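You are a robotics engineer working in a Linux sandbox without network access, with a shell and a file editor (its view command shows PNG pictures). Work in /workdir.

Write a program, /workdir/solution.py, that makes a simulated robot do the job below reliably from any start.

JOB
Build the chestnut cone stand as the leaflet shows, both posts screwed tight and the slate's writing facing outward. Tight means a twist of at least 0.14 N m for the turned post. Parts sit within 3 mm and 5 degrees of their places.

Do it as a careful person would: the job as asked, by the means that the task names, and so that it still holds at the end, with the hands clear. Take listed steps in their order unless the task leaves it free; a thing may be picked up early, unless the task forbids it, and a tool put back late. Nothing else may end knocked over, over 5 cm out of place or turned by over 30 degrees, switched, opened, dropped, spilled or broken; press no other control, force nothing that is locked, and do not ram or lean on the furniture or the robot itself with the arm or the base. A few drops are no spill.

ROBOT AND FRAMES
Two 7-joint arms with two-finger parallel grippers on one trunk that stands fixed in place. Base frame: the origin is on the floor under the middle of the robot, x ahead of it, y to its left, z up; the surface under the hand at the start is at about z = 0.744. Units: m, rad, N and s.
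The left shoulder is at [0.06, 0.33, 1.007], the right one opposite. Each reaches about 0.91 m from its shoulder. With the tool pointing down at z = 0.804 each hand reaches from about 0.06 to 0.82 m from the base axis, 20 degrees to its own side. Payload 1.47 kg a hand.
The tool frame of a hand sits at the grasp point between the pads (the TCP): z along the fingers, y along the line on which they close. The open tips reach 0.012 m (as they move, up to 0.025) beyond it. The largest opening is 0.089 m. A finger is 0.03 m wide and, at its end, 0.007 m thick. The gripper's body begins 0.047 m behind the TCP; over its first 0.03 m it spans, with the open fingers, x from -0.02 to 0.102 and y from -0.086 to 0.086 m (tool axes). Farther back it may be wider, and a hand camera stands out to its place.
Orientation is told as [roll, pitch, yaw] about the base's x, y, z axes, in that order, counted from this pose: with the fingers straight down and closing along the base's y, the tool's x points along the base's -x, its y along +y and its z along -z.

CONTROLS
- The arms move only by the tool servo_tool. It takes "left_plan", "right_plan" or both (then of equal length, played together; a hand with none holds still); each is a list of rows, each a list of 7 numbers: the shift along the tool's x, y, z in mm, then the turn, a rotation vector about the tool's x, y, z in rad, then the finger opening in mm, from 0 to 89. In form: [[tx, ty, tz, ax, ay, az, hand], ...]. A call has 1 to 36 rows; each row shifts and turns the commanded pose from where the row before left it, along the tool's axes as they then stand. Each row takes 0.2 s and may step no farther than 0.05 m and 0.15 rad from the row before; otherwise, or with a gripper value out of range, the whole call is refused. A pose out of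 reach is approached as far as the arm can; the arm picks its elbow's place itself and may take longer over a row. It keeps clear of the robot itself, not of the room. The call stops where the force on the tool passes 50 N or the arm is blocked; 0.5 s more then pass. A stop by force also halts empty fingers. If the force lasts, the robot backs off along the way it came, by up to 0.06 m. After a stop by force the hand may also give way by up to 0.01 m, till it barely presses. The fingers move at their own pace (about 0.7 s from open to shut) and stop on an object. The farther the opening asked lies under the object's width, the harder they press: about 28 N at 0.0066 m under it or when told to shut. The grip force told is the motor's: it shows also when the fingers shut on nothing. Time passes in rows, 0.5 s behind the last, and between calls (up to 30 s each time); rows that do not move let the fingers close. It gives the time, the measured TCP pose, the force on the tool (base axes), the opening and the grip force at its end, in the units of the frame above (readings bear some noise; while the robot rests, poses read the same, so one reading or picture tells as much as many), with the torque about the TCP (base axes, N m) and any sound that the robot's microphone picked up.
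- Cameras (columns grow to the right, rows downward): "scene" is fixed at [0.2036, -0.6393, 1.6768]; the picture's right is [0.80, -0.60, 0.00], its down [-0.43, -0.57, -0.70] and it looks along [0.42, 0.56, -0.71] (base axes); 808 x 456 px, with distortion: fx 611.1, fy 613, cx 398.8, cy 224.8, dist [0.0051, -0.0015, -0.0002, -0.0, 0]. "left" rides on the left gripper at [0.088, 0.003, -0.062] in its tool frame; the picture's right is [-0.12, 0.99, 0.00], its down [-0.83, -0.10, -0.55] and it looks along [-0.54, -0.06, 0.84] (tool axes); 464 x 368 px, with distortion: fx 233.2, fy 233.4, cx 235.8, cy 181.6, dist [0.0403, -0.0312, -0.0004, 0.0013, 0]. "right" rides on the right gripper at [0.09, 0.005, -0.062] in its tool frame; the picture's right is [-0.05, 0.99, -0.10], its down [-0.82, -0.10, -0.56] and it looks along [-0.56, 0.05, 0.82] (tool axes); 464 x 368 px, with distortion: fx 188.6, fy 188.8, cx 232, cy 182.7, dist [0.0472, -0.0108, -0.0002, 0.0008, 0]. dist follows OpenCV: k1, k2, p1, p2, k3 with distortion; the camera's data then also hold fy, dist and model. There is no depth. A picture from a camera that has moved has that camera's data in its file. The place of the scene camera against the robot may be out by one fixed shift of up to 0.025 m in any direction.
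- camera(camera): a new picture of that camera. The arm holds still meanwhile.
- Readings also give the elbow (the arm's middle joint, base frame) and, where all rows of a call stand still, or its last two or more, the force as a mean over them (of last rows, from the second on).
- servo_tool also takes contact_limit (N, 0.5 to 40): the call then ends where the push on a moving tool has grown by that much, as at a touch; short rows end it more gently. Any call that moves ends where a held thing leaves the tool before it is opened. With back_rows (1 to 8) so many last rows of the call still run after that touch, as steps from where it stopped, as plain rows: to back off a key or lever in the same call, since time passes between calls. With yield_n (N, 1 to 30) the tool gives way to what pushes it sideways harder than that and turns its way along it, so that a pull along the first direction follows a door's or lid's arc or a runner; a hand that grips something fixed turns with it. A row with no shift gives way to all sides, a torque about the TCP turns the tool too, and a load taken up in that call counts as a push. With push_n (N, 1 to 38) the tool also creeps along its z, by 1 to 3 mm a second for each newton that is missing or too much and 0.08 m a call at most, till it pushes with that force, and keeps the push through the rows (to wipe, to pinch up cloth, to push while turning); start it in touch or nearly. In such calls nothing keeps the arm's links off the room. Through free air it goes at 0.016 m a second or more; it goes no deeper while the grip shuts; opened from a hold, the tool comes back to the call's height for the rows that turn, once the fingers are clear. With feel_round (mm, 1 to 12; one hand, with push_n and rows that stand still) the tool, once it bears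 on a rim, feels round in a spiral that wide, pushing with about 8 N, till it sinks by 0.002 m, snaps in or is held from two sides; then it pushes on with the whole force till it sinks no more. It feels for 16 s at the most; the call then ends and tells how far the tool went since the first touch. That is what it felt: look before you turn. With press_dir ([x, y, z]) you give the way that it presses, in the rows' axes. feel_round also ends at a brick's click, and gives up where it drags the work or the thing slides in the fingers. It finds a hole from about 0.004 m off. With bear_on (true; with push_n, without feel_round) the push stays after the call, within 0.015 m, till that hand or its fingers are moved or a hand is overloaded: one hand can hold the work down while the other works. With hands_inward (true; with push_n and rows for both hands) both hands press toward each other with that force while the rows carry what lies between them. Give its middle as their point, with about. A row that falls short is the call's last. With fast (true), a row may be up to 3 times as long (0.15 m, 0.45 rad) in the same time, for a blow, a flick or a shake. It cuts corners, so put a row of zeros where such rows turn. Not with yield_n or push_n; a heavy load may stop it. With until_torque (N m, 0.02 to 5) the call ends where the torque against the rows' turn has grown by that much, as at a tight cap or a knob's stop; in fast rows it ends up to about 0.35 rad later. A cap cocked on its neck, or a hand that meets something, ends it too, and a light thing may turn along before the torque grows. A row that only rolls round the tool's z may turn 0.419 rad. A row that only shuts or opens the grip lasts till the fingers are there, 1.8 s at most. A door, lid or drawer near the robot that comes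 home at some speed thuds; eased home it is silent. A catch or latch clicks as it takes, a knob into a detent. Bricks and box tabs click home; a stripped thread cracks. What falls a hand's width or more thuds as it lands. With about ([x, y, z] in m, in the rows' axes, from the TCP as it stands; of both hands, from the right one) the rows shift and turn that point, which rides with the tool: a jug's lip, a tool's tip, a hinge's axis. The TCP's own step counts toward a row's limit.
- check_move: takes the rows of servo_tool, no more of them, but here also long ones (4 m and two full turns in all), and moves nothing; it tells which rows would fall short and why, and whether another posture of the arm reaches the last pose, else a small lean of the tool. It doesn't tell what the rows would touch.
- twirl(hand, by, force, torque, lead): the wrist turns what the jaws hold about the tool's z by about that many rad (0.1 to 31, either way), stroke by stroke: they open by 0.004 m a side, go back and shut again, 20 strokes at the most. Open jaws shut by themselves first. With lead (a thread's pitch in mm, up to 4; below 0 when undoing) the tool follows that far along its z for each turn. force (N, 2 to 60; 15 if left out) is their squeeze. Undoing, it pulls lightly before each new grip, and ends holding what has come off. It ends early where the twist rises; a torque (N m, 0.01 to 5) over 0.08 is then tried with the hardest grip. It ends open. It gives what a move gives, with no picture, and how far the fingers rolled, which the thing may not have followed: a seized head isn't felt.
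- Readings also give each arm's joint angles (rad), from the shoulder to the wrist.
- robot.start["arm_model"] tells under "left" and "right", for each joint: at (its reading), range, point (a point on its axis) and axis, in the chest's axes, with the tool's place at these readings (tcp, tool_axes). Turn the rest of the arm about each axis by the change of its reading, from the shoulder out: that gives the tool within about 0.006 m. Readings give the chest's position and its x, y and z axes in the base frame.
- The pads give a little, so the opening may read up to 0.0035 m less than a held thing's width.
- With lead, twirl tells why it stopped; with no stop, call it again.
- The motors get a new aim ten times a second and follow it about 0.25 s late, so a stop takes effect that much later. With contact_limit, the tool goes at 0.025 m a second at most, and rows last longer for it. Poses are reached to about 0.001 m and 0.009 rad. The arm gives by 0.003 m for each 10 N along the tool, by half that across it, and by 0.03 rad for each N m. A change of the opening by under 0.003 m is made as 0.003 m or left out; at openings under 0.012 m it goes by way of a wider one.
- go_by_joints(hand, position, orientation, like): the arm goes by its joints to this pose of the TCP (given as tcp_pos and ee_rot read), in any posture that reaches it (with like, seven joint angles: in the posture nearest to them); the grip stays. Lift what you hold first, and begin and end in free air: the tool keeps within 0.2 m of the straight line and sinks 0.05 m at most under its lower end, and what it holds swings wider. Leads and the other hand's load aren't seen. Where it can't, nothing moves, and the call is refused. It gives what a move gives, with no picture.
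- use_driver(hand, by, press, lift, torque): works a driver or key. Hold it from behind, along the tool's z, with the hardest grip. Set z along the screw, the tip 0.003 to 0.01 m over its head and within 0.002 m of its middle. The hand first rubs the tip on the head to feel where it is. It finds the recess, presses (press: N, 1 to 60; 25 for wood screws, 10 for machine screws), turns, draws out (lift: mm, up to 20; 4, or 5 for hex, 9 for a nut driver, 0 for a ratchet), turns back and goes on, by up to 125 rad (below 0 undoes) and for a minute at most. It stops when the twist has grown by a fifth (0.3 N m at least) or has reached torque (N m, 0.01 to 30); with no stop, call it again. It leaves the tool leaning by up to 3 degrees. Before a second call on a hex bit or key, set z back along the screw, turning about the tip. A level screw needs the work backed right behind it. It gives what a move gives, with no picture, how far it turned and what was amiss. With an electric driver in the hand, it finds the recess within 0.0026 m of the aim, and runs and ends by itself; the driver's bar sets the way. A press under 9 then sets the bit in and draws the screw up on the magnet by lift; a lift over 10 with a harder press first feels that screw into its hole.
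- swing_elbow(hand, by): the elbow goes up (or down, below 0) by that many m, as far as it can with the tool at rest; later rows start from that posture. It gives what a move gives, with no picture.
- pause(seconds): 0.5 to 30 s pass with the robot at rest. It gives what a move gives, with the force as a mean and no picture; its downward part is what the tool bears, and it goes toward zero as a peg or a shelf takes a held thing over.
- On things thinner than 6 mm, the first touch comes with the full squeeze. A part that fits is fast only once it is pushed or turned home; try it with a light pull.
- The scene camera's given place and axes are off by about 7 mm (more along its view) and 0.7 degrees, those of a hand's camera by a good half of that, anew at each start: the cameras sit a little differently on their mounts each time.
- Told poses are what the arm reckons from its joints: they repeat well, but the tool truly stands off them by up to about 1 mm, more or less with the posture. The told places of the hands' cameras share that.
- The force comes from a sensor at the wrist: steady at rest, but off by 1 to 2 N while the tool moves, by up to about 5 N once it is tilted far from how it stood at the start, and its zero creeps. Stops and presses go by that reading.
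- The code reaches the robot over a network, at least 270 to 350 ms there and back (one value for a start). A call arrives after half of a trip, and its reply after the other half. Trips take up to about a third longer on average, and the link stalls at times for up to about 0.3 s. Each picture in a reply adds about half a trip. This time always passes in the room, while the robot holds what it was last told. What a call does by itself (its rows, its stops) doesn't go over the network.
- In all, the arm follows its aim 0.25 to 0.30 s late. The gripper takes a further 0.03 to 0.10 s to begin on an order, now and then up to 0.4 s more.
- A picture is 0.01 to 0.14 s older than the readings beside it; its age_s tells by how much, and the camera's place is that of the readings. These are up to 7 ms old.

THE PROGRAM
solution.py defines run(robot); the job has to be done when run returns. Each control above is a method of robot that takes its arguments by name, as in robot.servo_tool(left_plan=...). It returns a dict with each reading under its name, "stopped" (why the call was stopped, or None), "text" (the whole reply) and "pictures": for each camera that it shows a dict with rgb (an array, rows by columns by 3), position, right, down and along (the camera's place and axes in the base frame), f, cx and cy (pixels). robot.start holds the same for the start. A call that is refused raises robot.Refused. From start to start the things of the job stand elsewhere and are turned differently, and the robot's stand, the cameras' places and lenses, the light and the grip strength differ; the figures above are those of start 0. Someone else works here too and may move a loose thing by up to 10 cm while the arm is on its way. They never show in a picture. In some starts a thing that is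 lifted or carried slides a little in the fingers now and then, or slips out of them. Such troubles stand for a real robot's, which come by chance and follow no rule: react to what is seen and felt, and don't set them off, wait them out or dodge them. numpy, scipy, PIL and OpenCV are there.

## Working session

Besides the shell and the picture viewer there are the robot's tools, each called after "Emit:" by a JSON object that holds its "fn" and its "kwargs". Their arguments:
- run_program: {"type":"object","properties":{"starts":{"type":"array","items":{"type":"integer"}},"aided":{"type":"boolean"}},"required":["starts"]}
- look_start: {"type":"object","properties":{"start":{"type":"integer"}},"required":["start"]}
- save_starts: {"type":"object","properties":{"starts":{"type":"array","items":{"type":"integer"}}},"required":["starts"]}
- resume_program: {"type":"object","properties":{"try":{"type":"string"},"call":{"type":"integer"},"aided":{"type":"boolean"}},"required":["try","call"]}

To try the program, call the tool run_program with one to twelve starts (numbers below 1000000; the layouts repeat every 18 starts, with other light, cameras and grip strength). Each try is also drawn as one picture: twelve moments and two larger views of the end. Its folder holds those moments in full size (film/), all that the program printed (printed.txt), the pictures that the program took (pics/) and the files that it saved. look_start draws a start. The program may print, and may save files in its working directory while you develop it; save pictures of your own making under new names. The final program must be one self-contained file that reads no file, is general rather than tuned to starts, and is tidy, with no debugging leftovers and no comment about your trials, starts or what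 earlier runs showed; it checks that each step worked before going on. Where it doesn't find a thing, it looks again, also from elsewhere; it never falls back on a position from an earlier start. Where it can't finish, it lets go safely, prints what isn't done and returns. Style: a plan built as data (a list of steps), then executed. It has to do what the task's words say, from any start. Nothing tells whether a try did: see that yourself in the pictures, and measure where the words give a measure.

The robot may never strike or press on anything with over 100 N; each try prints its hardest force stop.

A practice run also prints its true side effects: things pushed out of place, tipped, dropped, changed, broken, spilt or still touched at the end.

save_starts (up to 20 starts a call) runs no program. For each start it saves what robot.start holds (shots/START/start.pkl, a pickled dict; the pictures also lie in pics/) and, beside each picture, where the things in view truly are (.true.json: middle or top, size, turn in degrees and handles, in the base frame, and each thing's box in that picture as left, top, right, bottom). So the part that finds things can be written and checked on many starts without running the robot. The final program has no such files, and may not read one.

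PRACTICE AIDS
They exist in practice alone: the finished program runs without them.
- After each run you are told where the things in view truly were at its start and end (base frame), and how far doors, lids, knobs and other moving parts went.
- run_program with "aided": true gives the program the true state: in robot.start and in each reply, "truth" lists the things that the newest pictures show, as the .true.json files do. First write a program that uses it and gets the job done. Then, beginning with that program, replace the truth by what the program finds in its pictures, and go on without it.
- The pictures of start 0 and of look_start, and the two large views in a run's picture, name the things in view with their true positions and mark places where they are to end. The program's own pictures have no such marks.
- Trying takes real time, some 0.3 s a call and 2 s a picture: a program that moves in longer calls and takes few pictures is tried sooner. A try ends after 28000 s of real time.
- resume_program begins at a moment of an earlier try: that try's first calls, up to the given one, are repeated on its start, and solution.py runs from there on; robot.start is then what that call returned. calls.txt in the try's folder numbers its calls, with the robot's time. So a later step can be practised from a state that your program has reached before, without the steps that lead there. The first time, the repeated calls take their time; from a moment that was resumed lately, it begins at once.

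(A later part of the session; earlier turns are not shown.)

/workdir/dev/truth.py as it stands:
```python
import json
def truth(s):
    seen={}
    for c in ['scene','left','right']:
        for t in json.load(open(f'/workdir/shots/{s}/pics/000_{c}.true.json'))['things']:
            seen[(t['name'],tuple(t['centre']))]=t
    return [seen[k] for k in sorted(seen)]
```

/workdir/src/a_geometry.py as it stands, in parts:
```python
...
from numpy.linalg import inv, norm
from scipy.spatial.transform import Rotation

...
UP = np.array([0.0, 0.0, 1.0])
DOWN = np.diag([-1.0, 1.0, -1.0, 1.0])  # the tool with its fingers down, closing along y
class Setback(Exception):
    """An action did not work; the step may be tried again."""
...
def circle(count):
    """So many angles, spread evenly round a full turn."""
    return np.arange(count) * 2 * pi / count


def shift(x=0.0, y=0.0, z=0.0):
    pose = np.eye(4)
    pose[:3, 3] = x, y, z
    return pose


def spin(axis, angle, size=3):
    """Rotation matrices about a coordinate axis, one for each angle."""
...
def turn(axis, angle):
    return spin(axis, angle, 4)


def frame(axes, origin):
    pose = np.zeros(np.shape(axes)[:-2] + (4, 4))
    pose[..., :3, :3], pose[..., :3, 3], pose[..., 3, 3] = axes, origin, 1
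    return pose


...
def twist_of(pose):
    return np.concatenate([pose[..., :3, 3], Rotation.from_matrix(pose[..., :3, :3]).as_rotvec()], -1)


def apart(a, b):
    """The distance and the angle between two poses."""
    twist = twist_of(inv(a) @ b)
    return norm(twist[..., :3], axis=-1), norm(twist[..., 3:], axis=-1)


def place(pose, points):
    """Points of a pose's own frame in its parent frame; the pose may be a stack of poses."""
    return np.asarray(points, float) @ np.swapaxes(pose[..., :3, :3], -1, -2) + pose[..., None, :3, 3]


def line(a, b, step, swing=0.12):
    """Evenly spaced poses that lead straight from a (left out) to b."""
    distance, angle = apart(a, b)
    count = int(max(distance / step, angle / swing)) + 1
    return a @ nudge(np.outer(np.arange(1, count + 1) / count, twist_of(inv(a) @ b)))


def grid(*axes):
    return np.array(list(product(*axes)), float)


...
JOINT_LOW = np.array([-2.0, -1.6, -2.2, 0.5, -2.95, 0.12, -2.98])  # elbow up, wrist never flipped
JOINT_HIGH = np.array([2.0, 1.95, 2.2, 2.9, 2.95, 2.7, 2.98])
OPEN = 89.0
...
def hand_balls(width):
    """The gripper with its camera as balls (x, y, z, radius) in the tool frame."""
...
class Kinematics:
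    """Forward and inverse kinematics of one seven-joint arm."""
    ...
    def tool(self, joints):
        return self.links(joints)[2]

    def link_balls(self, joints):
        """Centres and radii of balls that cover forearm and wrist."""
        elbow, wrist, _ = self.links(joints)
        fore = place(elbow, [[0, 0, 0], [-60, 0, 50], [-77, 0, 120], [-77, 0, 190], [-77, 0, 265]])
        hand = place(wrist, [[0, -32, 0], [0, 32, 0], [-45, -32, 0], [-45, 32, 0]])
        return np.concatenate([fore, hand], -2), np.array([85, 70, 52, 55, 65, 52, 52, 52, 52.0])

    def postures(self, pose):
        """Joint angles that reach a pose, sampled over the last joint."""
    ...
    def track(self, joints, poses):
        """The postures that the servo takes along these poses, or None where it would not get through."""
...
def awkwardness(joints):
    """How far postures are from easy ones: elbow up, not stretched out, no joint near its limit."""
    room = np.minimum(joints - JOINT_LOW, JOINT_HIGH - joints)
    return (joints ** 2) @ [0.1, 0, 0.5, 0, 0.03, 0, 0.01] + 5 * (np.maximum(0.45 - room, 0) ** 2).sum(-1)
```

View /workdir/pics/m.png

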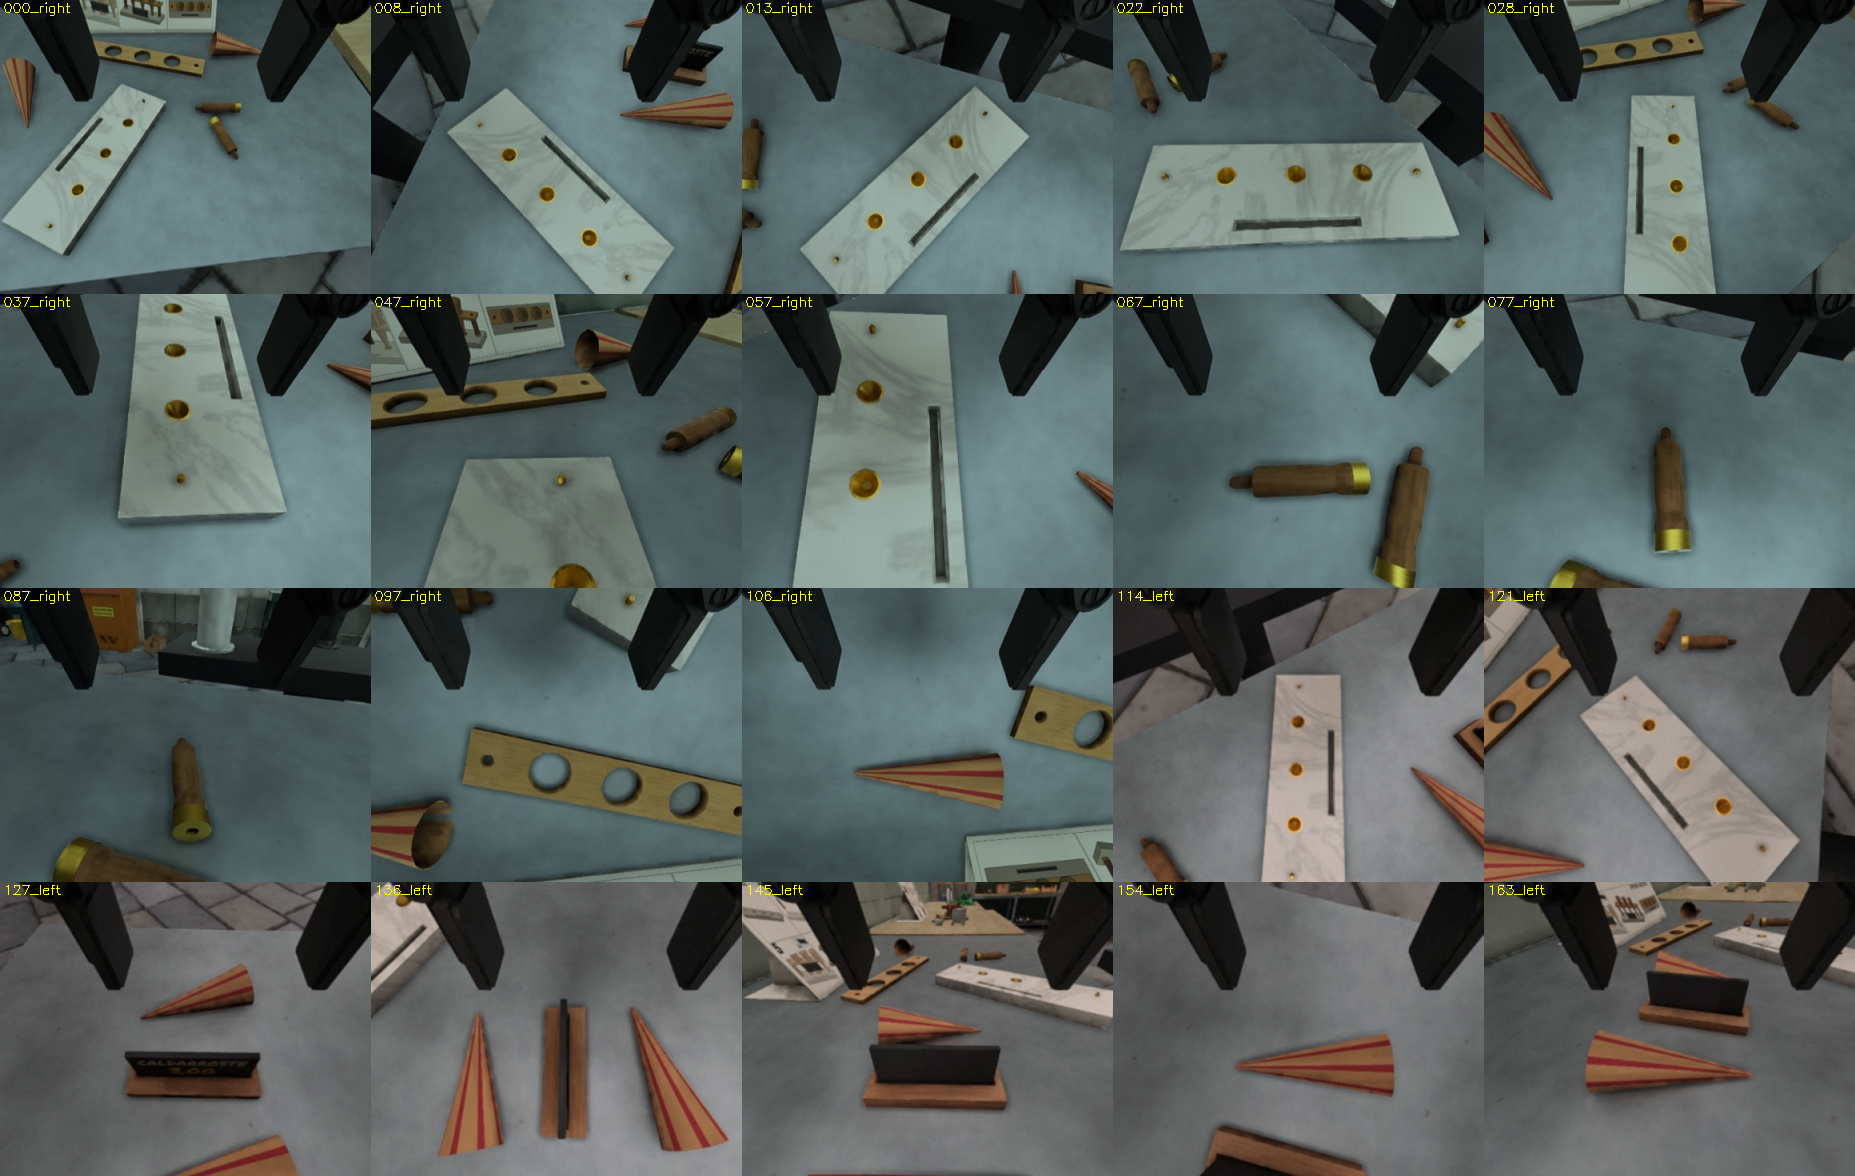

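```bash
cd /workdir/src && cat > b_things.py <<'EOF'


# ---------------------------------------------------------------- shapes and outlines

WARM, DARK, PLAIN = 0, 1, 2  # what an edge encloses: wood, paper or brass; slate or shadow; anything


def box_distance(points, length, width, height):
    beyond = abs(points - [0, 0, height / 2]) - np.array([length, width, height]) / 2
    return norm(np.maximum(beyond, 0), axis=-1) + np.minimum(beyond.max(-1), 0)


def round_distance(points, low, high, low_radius, high_radius):
    radius = np.interp(points[..., Z], [low, high], [low_radius, high_radius])
    side = np.hypot(points[..., X], points[..., Y]) - radius
    end = abs(points[..., Z] - (low + high) / 2) - (high - low) / 2
    return np.hypot(np.maximum(side, 0), np.maximum(end, 0)) + np.minimum(np.maximum(side, end), 0)


def edge(points, tangents, outward, tone, shown):
    """Outline rows: a point, the edge's direction, the way out of the thing, its tone, and whether it shows."""
    rows = np.zeros((len(points), 11))
    rows[:, :3], rows[:, 3:6], rows[:, 6:9], rows[:, 9], rows[:, 10] = points, tangents, outward, tone, shown
    return rows


def box_outline(eye, sizes, tone, origin=(0, 0, 0), top_face=False):
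    """The silhouette of a box that stands on its origin, or else the rim of its top."""
    half, rows = np.array(sizes) / 2, []
    for along, a, b in product((X, Y, Z), (-1, 1), (-1, 1)):
        first, second = a * np.eye(3)[(along + 1) % 3], b * np.eye(3)[(along + 2) % 3]
        count = max(4, int(sizes[along] ** 0.55))
        points = origin + half * (UP + first + second + np.outer(np.linspace(-1, 1, count + 2)[1:-1], np.eye(3)[along]))
        shown = (first + second)[Z] > 0 if top_face else ((eye - points) @ first) * ((eye - points) @ second) < 0
        rows.append(edge(points, np.eye(3)[along], first + second, tone, shown))
    return np.vstack(rows)


def ring_outline(centre, radius, count, side=1):
    """A level circle that is warm inside (side 1) or outside (side -1)."""
    out = spin(Z, circle(count))[:, :, X]
    return edge(centre + radius * out, np.cross(UP, out), side * out, WARM, True)


def round_outline(eye, low, high, low_radius, high_radius, count, ends=()):
    """The silhouette of a tapered rod, with that of its lower (-1) or upper (1) end."""
    slope, rows = (high_radius - low_radius) / (high - low), []
    height = np.linspace(low, high, count + 2)[1:-1]
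    radius = low_radius + slope * (height - low)
    spread = np.arccos(np.clip((low_radius + slope * (eye[Z] - low)) / max(np.hypot(*eye[:2]), 1e-6), -1, 1))
    for side in (-1, 1):
        out = spin(Z, np.arctan2(eye[Y], eye[X]) + side * spread)[:, X]
        rows.append(edge(np.outer(radius, out) + np.outer(height, UP), UP + slope * out, out, WARM, 0 < spread < pi))
    for end in ends:
        ring = ring_outline(UP * high, high_radius, 28) if end > 0 else ring_outline(UP * low, low_radius, 28)
        sight, wall = eye - ring[:, :3], ring[:, 6:9] - slope * UP
        ring[:, 10] = (sight * wall).sum(1) * sight[:, Z] * end < 0
        ring[:, 6:9] = wall + end * UP
        rows.append(ring)
    return np.vstack(rows)


# ---------------------------------------------------------------- the things on the table

class Thing:
    """A thing with a pose. Its shape is given at nominal size; all parts of a kit share one scale."""
    tone = WARM
    rests = [np.eye(4)]  # how it can lie on the table
    middle = np.zeros(3)

    def __init__(self, pose, scale):
        self.pose, self.scale = pose, scale
        self.seat = None  # its place on the foot, once it is fitted

    def sized(self, pose):
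        return frame(pose[:3, :3], pose[:3, 3] * self.scale)

    def point(self, x, y, z):
        return place(self.pose, [np.array([x, y, z]) * self.scale])[0]

    @property
    def centre(self):
        return self.point(*self.middle)

    def distance(self, points):
        return self.scale * self.solid((points - self.pose[:3, 3]) @ (self.pose[:3, :3] / self.scale))

    def probes(self, rest):
        """Rows (x, y, z, tone, weight) that tell where the resting thing is (weight > 0) and is not."""
        level = place(rest, [self.middle])[0, Z]
        points = grid(np.arange(-180, 181, 4), np.arange(-60, 61, 4), [level])
        depth = self.solid(place(inv(rest), points))
        groups = [(points[depth < -2], 1), (points[(depth > 4) & (depth < 9)], -1)]
        picked = [(group[np.linspace(0, len(group) - 1, 47).astype(int)], sign) for group, sign in groups]
        return np.vstack([np.c_[group, np.tile([self.tone, sign / 47], (47, 1))] for group, sign in picked])


class Foot(Thing):
    name = 'foot'
    middle = np.array([0, 0, 24.0])
    studs = [shift(x, 15, 24) for x in (-145, 145)]
    cups = [shift(x, 15, 24) for x in (-80, 0, 80)]

    def solid(self, p):
        studs = round_distance(np.stack([abs(p[..., X]) - 145, p[..., Y] - 15, p[..., Z]], -1), 24, 32, 3, 3)
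        return np.minimum(box_distance(p, 340, 115, 24), studs)

    def outline(self, eye):
        return np.vstack([box_outline(eye, (340, 115, 24), PLAIN, top_face=True)]
                         + [ring_outline(cup[:3, 3], 11.5, 16) for cup in self.cups])

    def probes(self, rest):
        along = np.arange(-56, 57, 16)
        return np.vstack([grid([-84, -76, -4, 4, 76, 84], [11, 19], [24], [WARM], [0.7 / 12]),
                          grid([-120, -100, -60, -40, -20, 20, 40, 60, 100, 120], [15], [24], [WARM], [-0.7 / 16]),
                          grid([-80, 0, 80], [-5, 35], [24], [WARM], [-0.7 / 16]),
                          grid(along, [-40], [24], [DARK], [0.3 / 8]),
                          grid(along, [-24], [24], [DARK], [-0.3 / 8])])


class Post(Thing):
    """Its origin is at the brass end, and z leads to the peg."""
    name = 'post'
    middle = np.array([0, 0, 50.0])
    rests = [shift(-50, 0, 12.8) @ turn(Y, radians(90.6)), np.eye(4)]
    balls = np.vstack([grid([0], [0], range(10, 80, 13), [14]), [0, 0, 97, 7]])

    def solid(self, p):
        return np.minimum(round_distance(p, 0, 85, 12.5, 12), round_distance(p, 80, 103, 5, 5))

    def outline(self, eye):
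        return np.vstack([round_outline(eye, 0, 12, 12.8, 12.8, 3, [-1]), round_outline(eye, 27, 42, 10.7, 12, 3),
                          round_outline(eye, 42, 85, 12, 12, 10, [1]), round_outline(eye, 87, 99, 5, 5, 3)])


class Rail(Thing):
    name = 'rail'
    middle = np.array([0, 0, 6.0])
    balls = grid(np.linspace(-158, 158, 15), [-22, 22], [6], [9])

    def solid(self, p):
        hole = np.hypot(p[..., X] - 80 * np.clip(np.round(p[..., X] / 80), -1, 1), p[..., Y])
        return np.maximum(box_distance(p, 330, 58, 12), 22.7 - hole)

    def outline(self, eye):
        rows = [box_outline(eye, (330, 58, 12), WARM)]
        for x, face in product((-80, 0, 80), (-1, 1)):
            ring = ring_outline([x, 0, 6 + 6 * face], 22.7, 16, -1)
            sight = eye - ring[:, :3]
            through = ring[:, :3] - sight * (12 * face / sight[:, [Z]])
            ring[:, 10] = np.hypot(through[:, X] - x, through[:, Y]) < 22.7
            rows.append(ring)
        return np.vstack(rows)


class Cone(Thing):
    """Its origin is at the tip, and z leads to the mouth."""
    name = 'cone'
    middle = np.array([0, 0, 100.0])
    rests = [shift(-100, 0, 1.5) @ turn(Y, radians(80.2))]
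    balls = np.array([[0, 0, z, 3 + 0.18 * z] for z in (2, 12, 25, 42, 62, 85, 112, 140, 150)])

    @staticmethod
    def radius(height):
        return np.interp(height, [0, 160], [1.5, 29])

    def solid(self, p):
        return round_distance(p, 0, 160, 1.5, 29)

    def outline(self, eye):
        return round_outline(eye, 0, 160, 1.5, 29, 24, [1])


class Slate(Thing):
    """Its origin is in the middle of its lower edge; once it is read, the writing is on the side of -y."""
    name = 'slate'
    tone = DARK
    middle = np.array([0, 0, 30.0])
    rests = [shift(0, 30, 3.5) @ turn(X, pi / 2)]
    balls = grid(np.linspace(-60, 60, 7), [0], [5, 30, 55], [8])
    read = False

    def solid(self, p):
        return box_distance(p, 130, 7, 60)

    def outline(self, eye):
        return box_outline(eye, (130, 7, 60), DARK)


class Holder(Thing):
    name = 'slate holder'
    middle = np.array([0, 0, 8.0])
    groove = shift(z=6)

    def solid(self, p):
        return box_distance(p, 150, 50, 16)

    def outline(self, eye):
        return box_outline(eye, (150, 50, 16), WARM)


class Room:
    """What the arms keep off besides the parts: the table, whatever stands behind them, the robot's trunk."""

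    def __init__(self):
        self.table = 744.0
        self.back = 900.0

    def distance(self, points):
        x, y, height = points[..., X], points[..., Y], points[..., Z] - self.table
        behind = np.maximum(self.back + 0.25 * height - x, height - 300)
        trunk = np.maximum(np.hypot(x - 60, abs(y) - 330) - 90, height - 420)
        return np.minimum.reduce([height + 4, behind, trunk, np.hypot(x + 40, y) - 100])


def gap(obstacles, centres, radii):
    """The least distance from each set of balls to the obstacles."""
    return np.min([(obstacle.distance(centres) - radii).min(-1) for obstacle in obstacles], 0)
EOF
cat > d_arm.py <<'EOF'


# ---------------------------------------------------------------- moving an arm

JOINT_WEIGHT = np.array([1.0, 1.0, 0.8, 0.8, 0.5, 0.5, 0.3])


def travel(a, b):
    return norm((a - b) * JOINT_WEIGHT, axis=-1)


def fill_in(way, step):
    """Postures along the straight pieces of a way, its start left out."""
    pieces = [np.linspace(a, b, int(travel(a, b) / step) + 2)[1:] for a, b in zip(way, way[1:])]
    return np.vstack(pieces)


class Link:
    """The robot, with its newest readings."""

    def __init__(self, robot):
        self.robot, self.reading = robot, robot.start

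    def call(self, control, **arguments):
        try:
            reply = getattr(self.robot, control)(**arguments)
        except self.robot.Refused as refusal:
            raise Setback(f'{control} was refused: {refusal}') from refusal
        self.reading = {**self.reading, **reply}
        return reply


class Arm(Kinematics):
    """One arm: its readings, its ways round the obstacles, and what it holds."""

    def __init__(self, name, side, link, scene):
        super().__init__(side)
        self.name, self.link, self.scene = name, link, scene
        self.home = np.array([-0.75, -0.35, 0.0, 1.95, 0.0, 1.35, 0.0])
        self.opening = OPEN
        self.aim = self.pose  # the commanded pose, from which the servo's rows go on
        self.held = self.hold = None  # the thing in the fingers, and its pose in the tool frame

    def read(self, key):
        return np.array(self.link.reading[f'{self.name}_{key}'], float)

    @property
    def pose(self):
        return frame(Rotation.from_euler('xyz', self.read('ee_rot')).as_matrix(), 1000 * self.read('tcp_pos')) @ DOWN

    @property
    def joints(self):
        return self.read('joint angles')

    @property
    def width(self):
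        return 1000 * float(self.read('gripper_width'))

    @property
    def squeeze(self):
        return float(self.read('finger_force'))

    # -- planning

    def tool_balls(self, width=None, load=None):
        """The hand's balls, with those of a load (a thing and its pose in the tool frame)."""
        balls = hand_balls(self.width if width is None else width)
        thing, hold = load or (self.held, self.hold)
        if thing:
            own = thing.balls * thing.scale
            balls = np.vstack([balls, np.c_[place(hold, own[:, :3]), own[:, 3]]])
        return balls

    def body(self, joints, balls):
        centres, radii = self.link_balls(joints)
        return np.concatenate([centres, place(self.tool(joints), balls[:, :3])], -2), np.r_[radii, balls[:, 3]]

    def distance(self, points):
        centres, radii = self.body(self.joints, hand_balls(self.width))
        return (cdist(points.reshape(-1, 3), centres) - radii).min(1).reshape(points.shape[:-1])

    def obstacles(self, *besides):
        things = [thing for thing in self.scene.things if thing not in (self.held, *besides)]
        return things + [arm for arm in self.scene.arms if arm is not self]

    def clearance(self, joints, balls, obstacles):
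        """How near the arm comes to the obstacles and, from its wrist on, to the room."""
        centres, radii = self.body(joints, balls)
        return np.minimum(gap(obstacles, centres, radii), gap([self.scene.room], centres[..., 5:, :], radii[5:]))

    def posture(self, pose, near):
        """The cost and the joint angles of an easy posture for a pose, not far from a given one."""
        joints = self.postures(pose)
        if not len(joints):
            return np.inf, None
        cost = awkwardness(joints) + 0.3 * travel(joints, near)
        return cost.min(), joints[cost.argmin()]

    def servo_path(self, joints, poses):
        """The postures along these poses, or None if the servo would come near a limit or fall short."""
        path = self.track(joints, poses)
        low, high = np.minimum(JOINT_LOW, joints - 0.02), np.maximum(JOINT_HIGH, joints + 0.02)
        return path if path is not None and (path > low).all() and (path < high).all() else None

    def route(self, start, goal, balls, obstacles, tries=150):
        """Postures between which straight joint moves lead from start to goal in free air, or None."""
        ends = self.clearance(np.array([start, goal]), balls, obstacles) - 2
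        chance = np.random.default_rng(0)
        for attempt in range(tries):
            rise = min(0.06 * attempt, chance.uniform(0.1, 0.6)) * np.array([0, -1, 0, 0, 0, 0.6, 0])
            spread = min(0.02 * max(attempt - 6, 0), 0.5)
            shares = [0.1, 0.9] if attempt < 7 else np.sort(chance.uniform(0, 1, (2, 7)), 0)
            vias = [np.clip(start + share * (goal - start) + rise + chance.normal(0, spread, 7) * 0.5,
                            JOINT_LOW + 0.15, JOINT_HIGH - 0.15) for share in shares]
            way = [start, *vias, goal] if attempt else [start, goal]
            path = fill_in(way, 0.03)
            margin = np.minimum(ends[0] + 60 * travel(path, start), ends[1] + 60 * travel(path, goal))
            if all((self.clearance(path[part], balls, obstacles) > np.minimum(margin[part], 30)).all()
                   for part in (slice(None, None, 5), slice(None))):
                return way
        return None

    # -- moving

    def command(self, control, **arguments):
        """Calls a control that moves the arm; tells why it stopped early, if it did."""
        stopped = self.link.call(control, **arguments)['stopped']
        if stopped or control != 'servo_tool':
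            self.aim = self.pose
        if stopped and 'left the tool' in stopped:
            raise Setback('the part slipped out of the fingers')
        return stopped

    def follow(self, poses, **options):
        """Takes the tool through the poses, a row for each."""
        for first in range(0, len(poses), 36):
            chunk = np.concatenate([self.aim[None], poses[first:first + 36]])
            twists = twist_of(inv(chunk[:-1]) @ chunk[1:])
            rows = np.c_[twists, np.full(len(twists), self.opening)].tolist()
            self.aim = chunk[-1]
            stopped = self.command('servo_tool', **{f'{self.name}_plan': rows}, **options)
            if stopped:
                return stopped
        return None

    def move(self, pose, step=20.0):
        """A straight move through free air."""
        stopped = self.follow(line(self.aim, pose, step))
        if stopped or apart(self.pose, pose)[0] > 6:
            self.aim = self.pose
            raise Setback(f'the {self.name} hand did not get through ({stopped or "it fell short"})')

    def touch(self, pose, force=3.0, step=3.0):
        """A slow straight move that ends at a touch; tells whether it touched."""
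        return bool(self.follow(line(self.aim, pose, step), contact_limit=force))

    def grip(self, opening):
        self.opening = float(np.clip(opening, 0, OPEN))
        self.follow(self.aim[None])

    def go(self, goal):
        """Goes round the obstacles to a posture."""
        way = self.route(self.joints, goal, self.tool_balls(), self.obstacles())
        if way is None:
            raise Setback(f'no free way for the {self.name} arm')
        if self.held:
            return self.carry(way)
        for joints in fill_in(way, 1.2):
            pose = self.tool(joints)
            orientation = Rotation.from_matrix((pose @ DOWN)[:3, :3]).as_euler('xyz')
            stopped = self.command('go_by_joints', hand=self.name, position=(pose[:3, 3] / 1000).tolist(),
                                   orientation=orientation.tolist(), like=joints.tolist())
            if stopped:
                raise Setback(f'the {self.name} arm was stopped: {stopped}')
            self.aim = pose
        return None

    def carry(self, way):
        """Follows a way by the servo, which moves a load gently and notices if it slips out."""
        poses = [self.aim]
        for pose in self.tool(fill_in(way, 0.045)):
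            poses.extend(line(poses[-1], pose, 40.0, 0.14))
        stopped = self.follow(np.array(poses[1:]))
        if stopped:
            raise Setback(f'the {self.name} arm was stopped: {stopped}')

    def park(self):
        if abs(self.joints - self.home).max() > 0.1:
            self.go(self.home)
EOF
sed -i 's/^from scipy.spatial.transform import Rotation/from scipy.spatial.distance import cdist\nfrom scipy.spatial.transform import Rotation/' a_geometry.py
cat > /workdir/dev/collect.py <<'EOF'

import pickle, time
class Sc: pass
def run(robot):
    link = Link(robot); sc = Sc(); sc.room = Room(); sc.things = []
    sc.arms = [Arm('left', 1, link, sc), Arm('right', -1, link, sc)]
    log = []; truth = {}
    def note(r):
        for t in r.get('truth', []): truth[t['name']] = t
    note(robot.start)
    for a in sc.arms:
        c = robot.start['pictures'][a.name]
        a.mount = inv(a.pose) @ frame(Rotation.from_matrix(np.c_[c['right'], c['down'], c['along']]).as_matrix(), 1000*np.array(c['position']))
        a.gaze = a.mount @ turn(X, radians(13))
        log.append(dict(tag='start', hand=a.name, pic=c, reading={k: v for k, v in link.reading.items() if k not in ('pictures',)}))
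    def snap(a, tag):
        r = link.call('camera', camera=a.name); note(r)
        log.append(dict(tag=tag, hand=a.name, pic=r['pictures'][a.name], reading={k: v for k, v in link.reading.items() if k not in ('pictures',)}))
    def vp(a, target, dist, az, slant, roll):
        return shift(*target) @ turn(Z, az) @ turn(Y, slant) @ turn(Z, roll-az) @ shift(z=dist) @ DOWN @ inv(a.gaze)
    def cands(a, target, dist, azs, slants, rolls):
        out = []
        for az, sl, ro in product(azs, slants, rolls):
            T = vp(a, target, dist, az, sl, ro); c, q = a.posture(T, a.joints)
            if q is not None and a.clearance(q, a.tool_balls(), a.obstacles()) > 10: out.append((c, q, T))
        return sorted(out, key=lambda o: o[0])
    sc.room.table = 744+90
    t0 = time.time()
    for a in sc.arms: a.park()
    for a, side in zip(sc.arms, (1, -1)):
        for x in (490, 780):
            a.go(cands(a, (x, 280*side, 744), 410, [0], [0], [pi/2, -pi/2])[0][1]); snap(a, 'survey')
        f = 1000*np.array(truth['marble foot']['centre'])
        cs = cands(a, f, 280, circle(8), [0.35, 0.7], circle(8)); cs = [c for c in cs if awkwardness(c[1]) < 0.8]
        chosen = [cs[0]]
        while len(chosen) < 5:
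            chosen.append(max(cs, key=lambda c: min(apart(c[2], o[2])[1]+apart(c[2], o[2])[0]/300 for o in chosen)-0.5*c[0]))
        print(a.name, len(cs))
        for c in sorted(chosen, key=lambda c: c[1][6]):
            a.go(c[1]); snap(a, 'cal'); print(c[1].round(2), (a.joints-c[1]).round(2), link.reading['clock'], time.time()-t0)
        for n in ('price slate', 'turned post', 'holed rail', 'paper cone'):
            if n not in truth: continue
            p = 1000*np.array(truth[n]['centre'])
            if p[1]*side < 0: continue
            for az in ([radians(truth[n]['yaw']+k) for k in (90, -90)] if 'slate' in n else [pi]):
                for sl in (0.7, 0.55, 0.4, 0.3, 0.2):
                    cs = cands(a, p, 210, [az-.4, az, az+.4], [sl], circle(12))
                    if cs: a.go(cs[0][1]); snap(a, n); print(n, sl); break
        a.park()
    print(link.reading['clock'], time.time()-t0)
    pickle.dump(log, open('log.pkl', 'wb'))
EOF
cd /workdir; cat src/a_geometry.py src/b_things.py src/d_arm.py dev/collect.py > solution.py
cat > dev/mock.py <<'EOF'
import pickle, numpy as np, sys
sys.path.insert(0,'/workdir'); sys.path.insert(0,'/workdir/dev')
import solution as S
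from truth import truth
class Mock:
    class Refused(Exception): pass
    def __init__(s, n):
        s.start = pickle.load(open(f'/workdir/shots/{n}/start.pkl','rb')); s.start['truth']=truth(n); s.r=dict(s.start); s.k={'left':S.Kinematics(1),'right':S.Kinematics(-1)}
    def setq(s,h,q):
        T=s.k[h].tool(np.array(q)); s.r[h+'_joint angles']=list(q); s.r[h+'_tcp_pos']=T[:3,3]/1000; s.r[h+'_ee_rot']=S.Rotation.from_matrix((T@S.DOWN)[:3,:3]).as_euler('xyz')
    def go_by_joints(s,hand,position,orientation,like):
        s.r['clock']+=abs(np.array(like)-s.r[hand+'_joint angles']).max()+1; s.setq(hand,like); return dict(s.r)
    def camera(s,camera): return dict(s.r)
if __name__=='__main__':
    S.run(Mock(int(sys.argv[1])))
EOF
cd /tmp && python3 /workdir/dev/mock.py 0; cd /workdir; python3 -c "
from solution import *
for s in (1,-1): print(Kinematics(s).tool(np.array([-0.75, -0.35, 0.0, 1.95, 0.0, 1.35, 0.0])).round(2))"
```

```text
left 60
[-0.21  0.42  0.2   2.04  1.14  1.13 -2.25] [0. 0. 0. 0. 0. 0. 0.] 18.085837872730266 0.24517321586608887
[ 0.28  0.11  0.47  2.06 -0.42  0.76 -2.01] [0. 0. 0. 0. 0. 0. 0.] 22.644707707213804 0.25279688835144043
[0.14 0.43 0.16 1.62 0.49 1.13 0.27] [0. 0. 0. 0. 0. 0. 0.] 25.924707707213805 0.258195161819458
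[ 0.9   0.79  0.08  1.02 -0.51  1.56  0.27] [0. 0. 0. 0. 0. 0. 0.] 27.92217734462181 0.26378369331359863
[ 1.17  0.94  0.08  1.16 -0.97  1.66  2.37] [0. 0. 0. 0. 0. 0. 0.] 33.02217734462181 0.2707061767578125
paper cone 0.7
right 62
[ 0.61  0.29  0.34  1.86 -0.78  1.14 -2.55] [0. 0. 0. 0. 0. 0. 0.] 51.13179686426155 0.5595066547393799
[ 0.13  0.61  0.02  1.37  0.55  1.47 -2.49] [0. 0. 0. 0. 0. 0. 0.] 53.46180698419703 0.5650193691253662
[ 0.14  0.44  0.27  1.53  0.27  1.21 -0.51] [0. 0. 0. 0. 0. 0. 0.] 56.44180698419703 0.5696821212768555
[0.28 0.58 0.06 1.32 0.32 1.31 0.99] [0. 0. 0. 0. 0. 0. 0.] 58.94180698419703 0.574091911315918
[ 0.85  0.8   0.19  1.09 -0.7   1.57  1.77] [0. 0. 0. 0. 0. 0. 0.] 60.96085052582585 0.5788393020629883
price slate 0.7
price slate 0.2
turned post 0.7
holed rail 0.7
78.48351310261454 0.7628777027130127
[[ 7.20000e-01  6.80000e-01  1.40000e-01  3.63700e+02]
 [ 6.70000e-01 -7.30000e-01  1.30000e-01  6.12930e+02]
 [ 1.90000e-01  0.00000e+00 -9.80000e-01  1.13989e+03]
 [ 0.00000e+00  0.00000e+00  0.00000e+00  1.00000e+00]]
[[ 7.20000e-01 -6.80000e-01  1.40000e-01  3.63700e+02]
 [-6.70000e-01 -7.30000e-01 -1.30000e-01 -6.12930e+02]
 [ 1.90000e-01  0.00000e+00 -9.80000e-01  1.13989e+03]
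 [ 0.00000e+00  0.00000e+00  0.00000e+00  1.00000e+00]]
```

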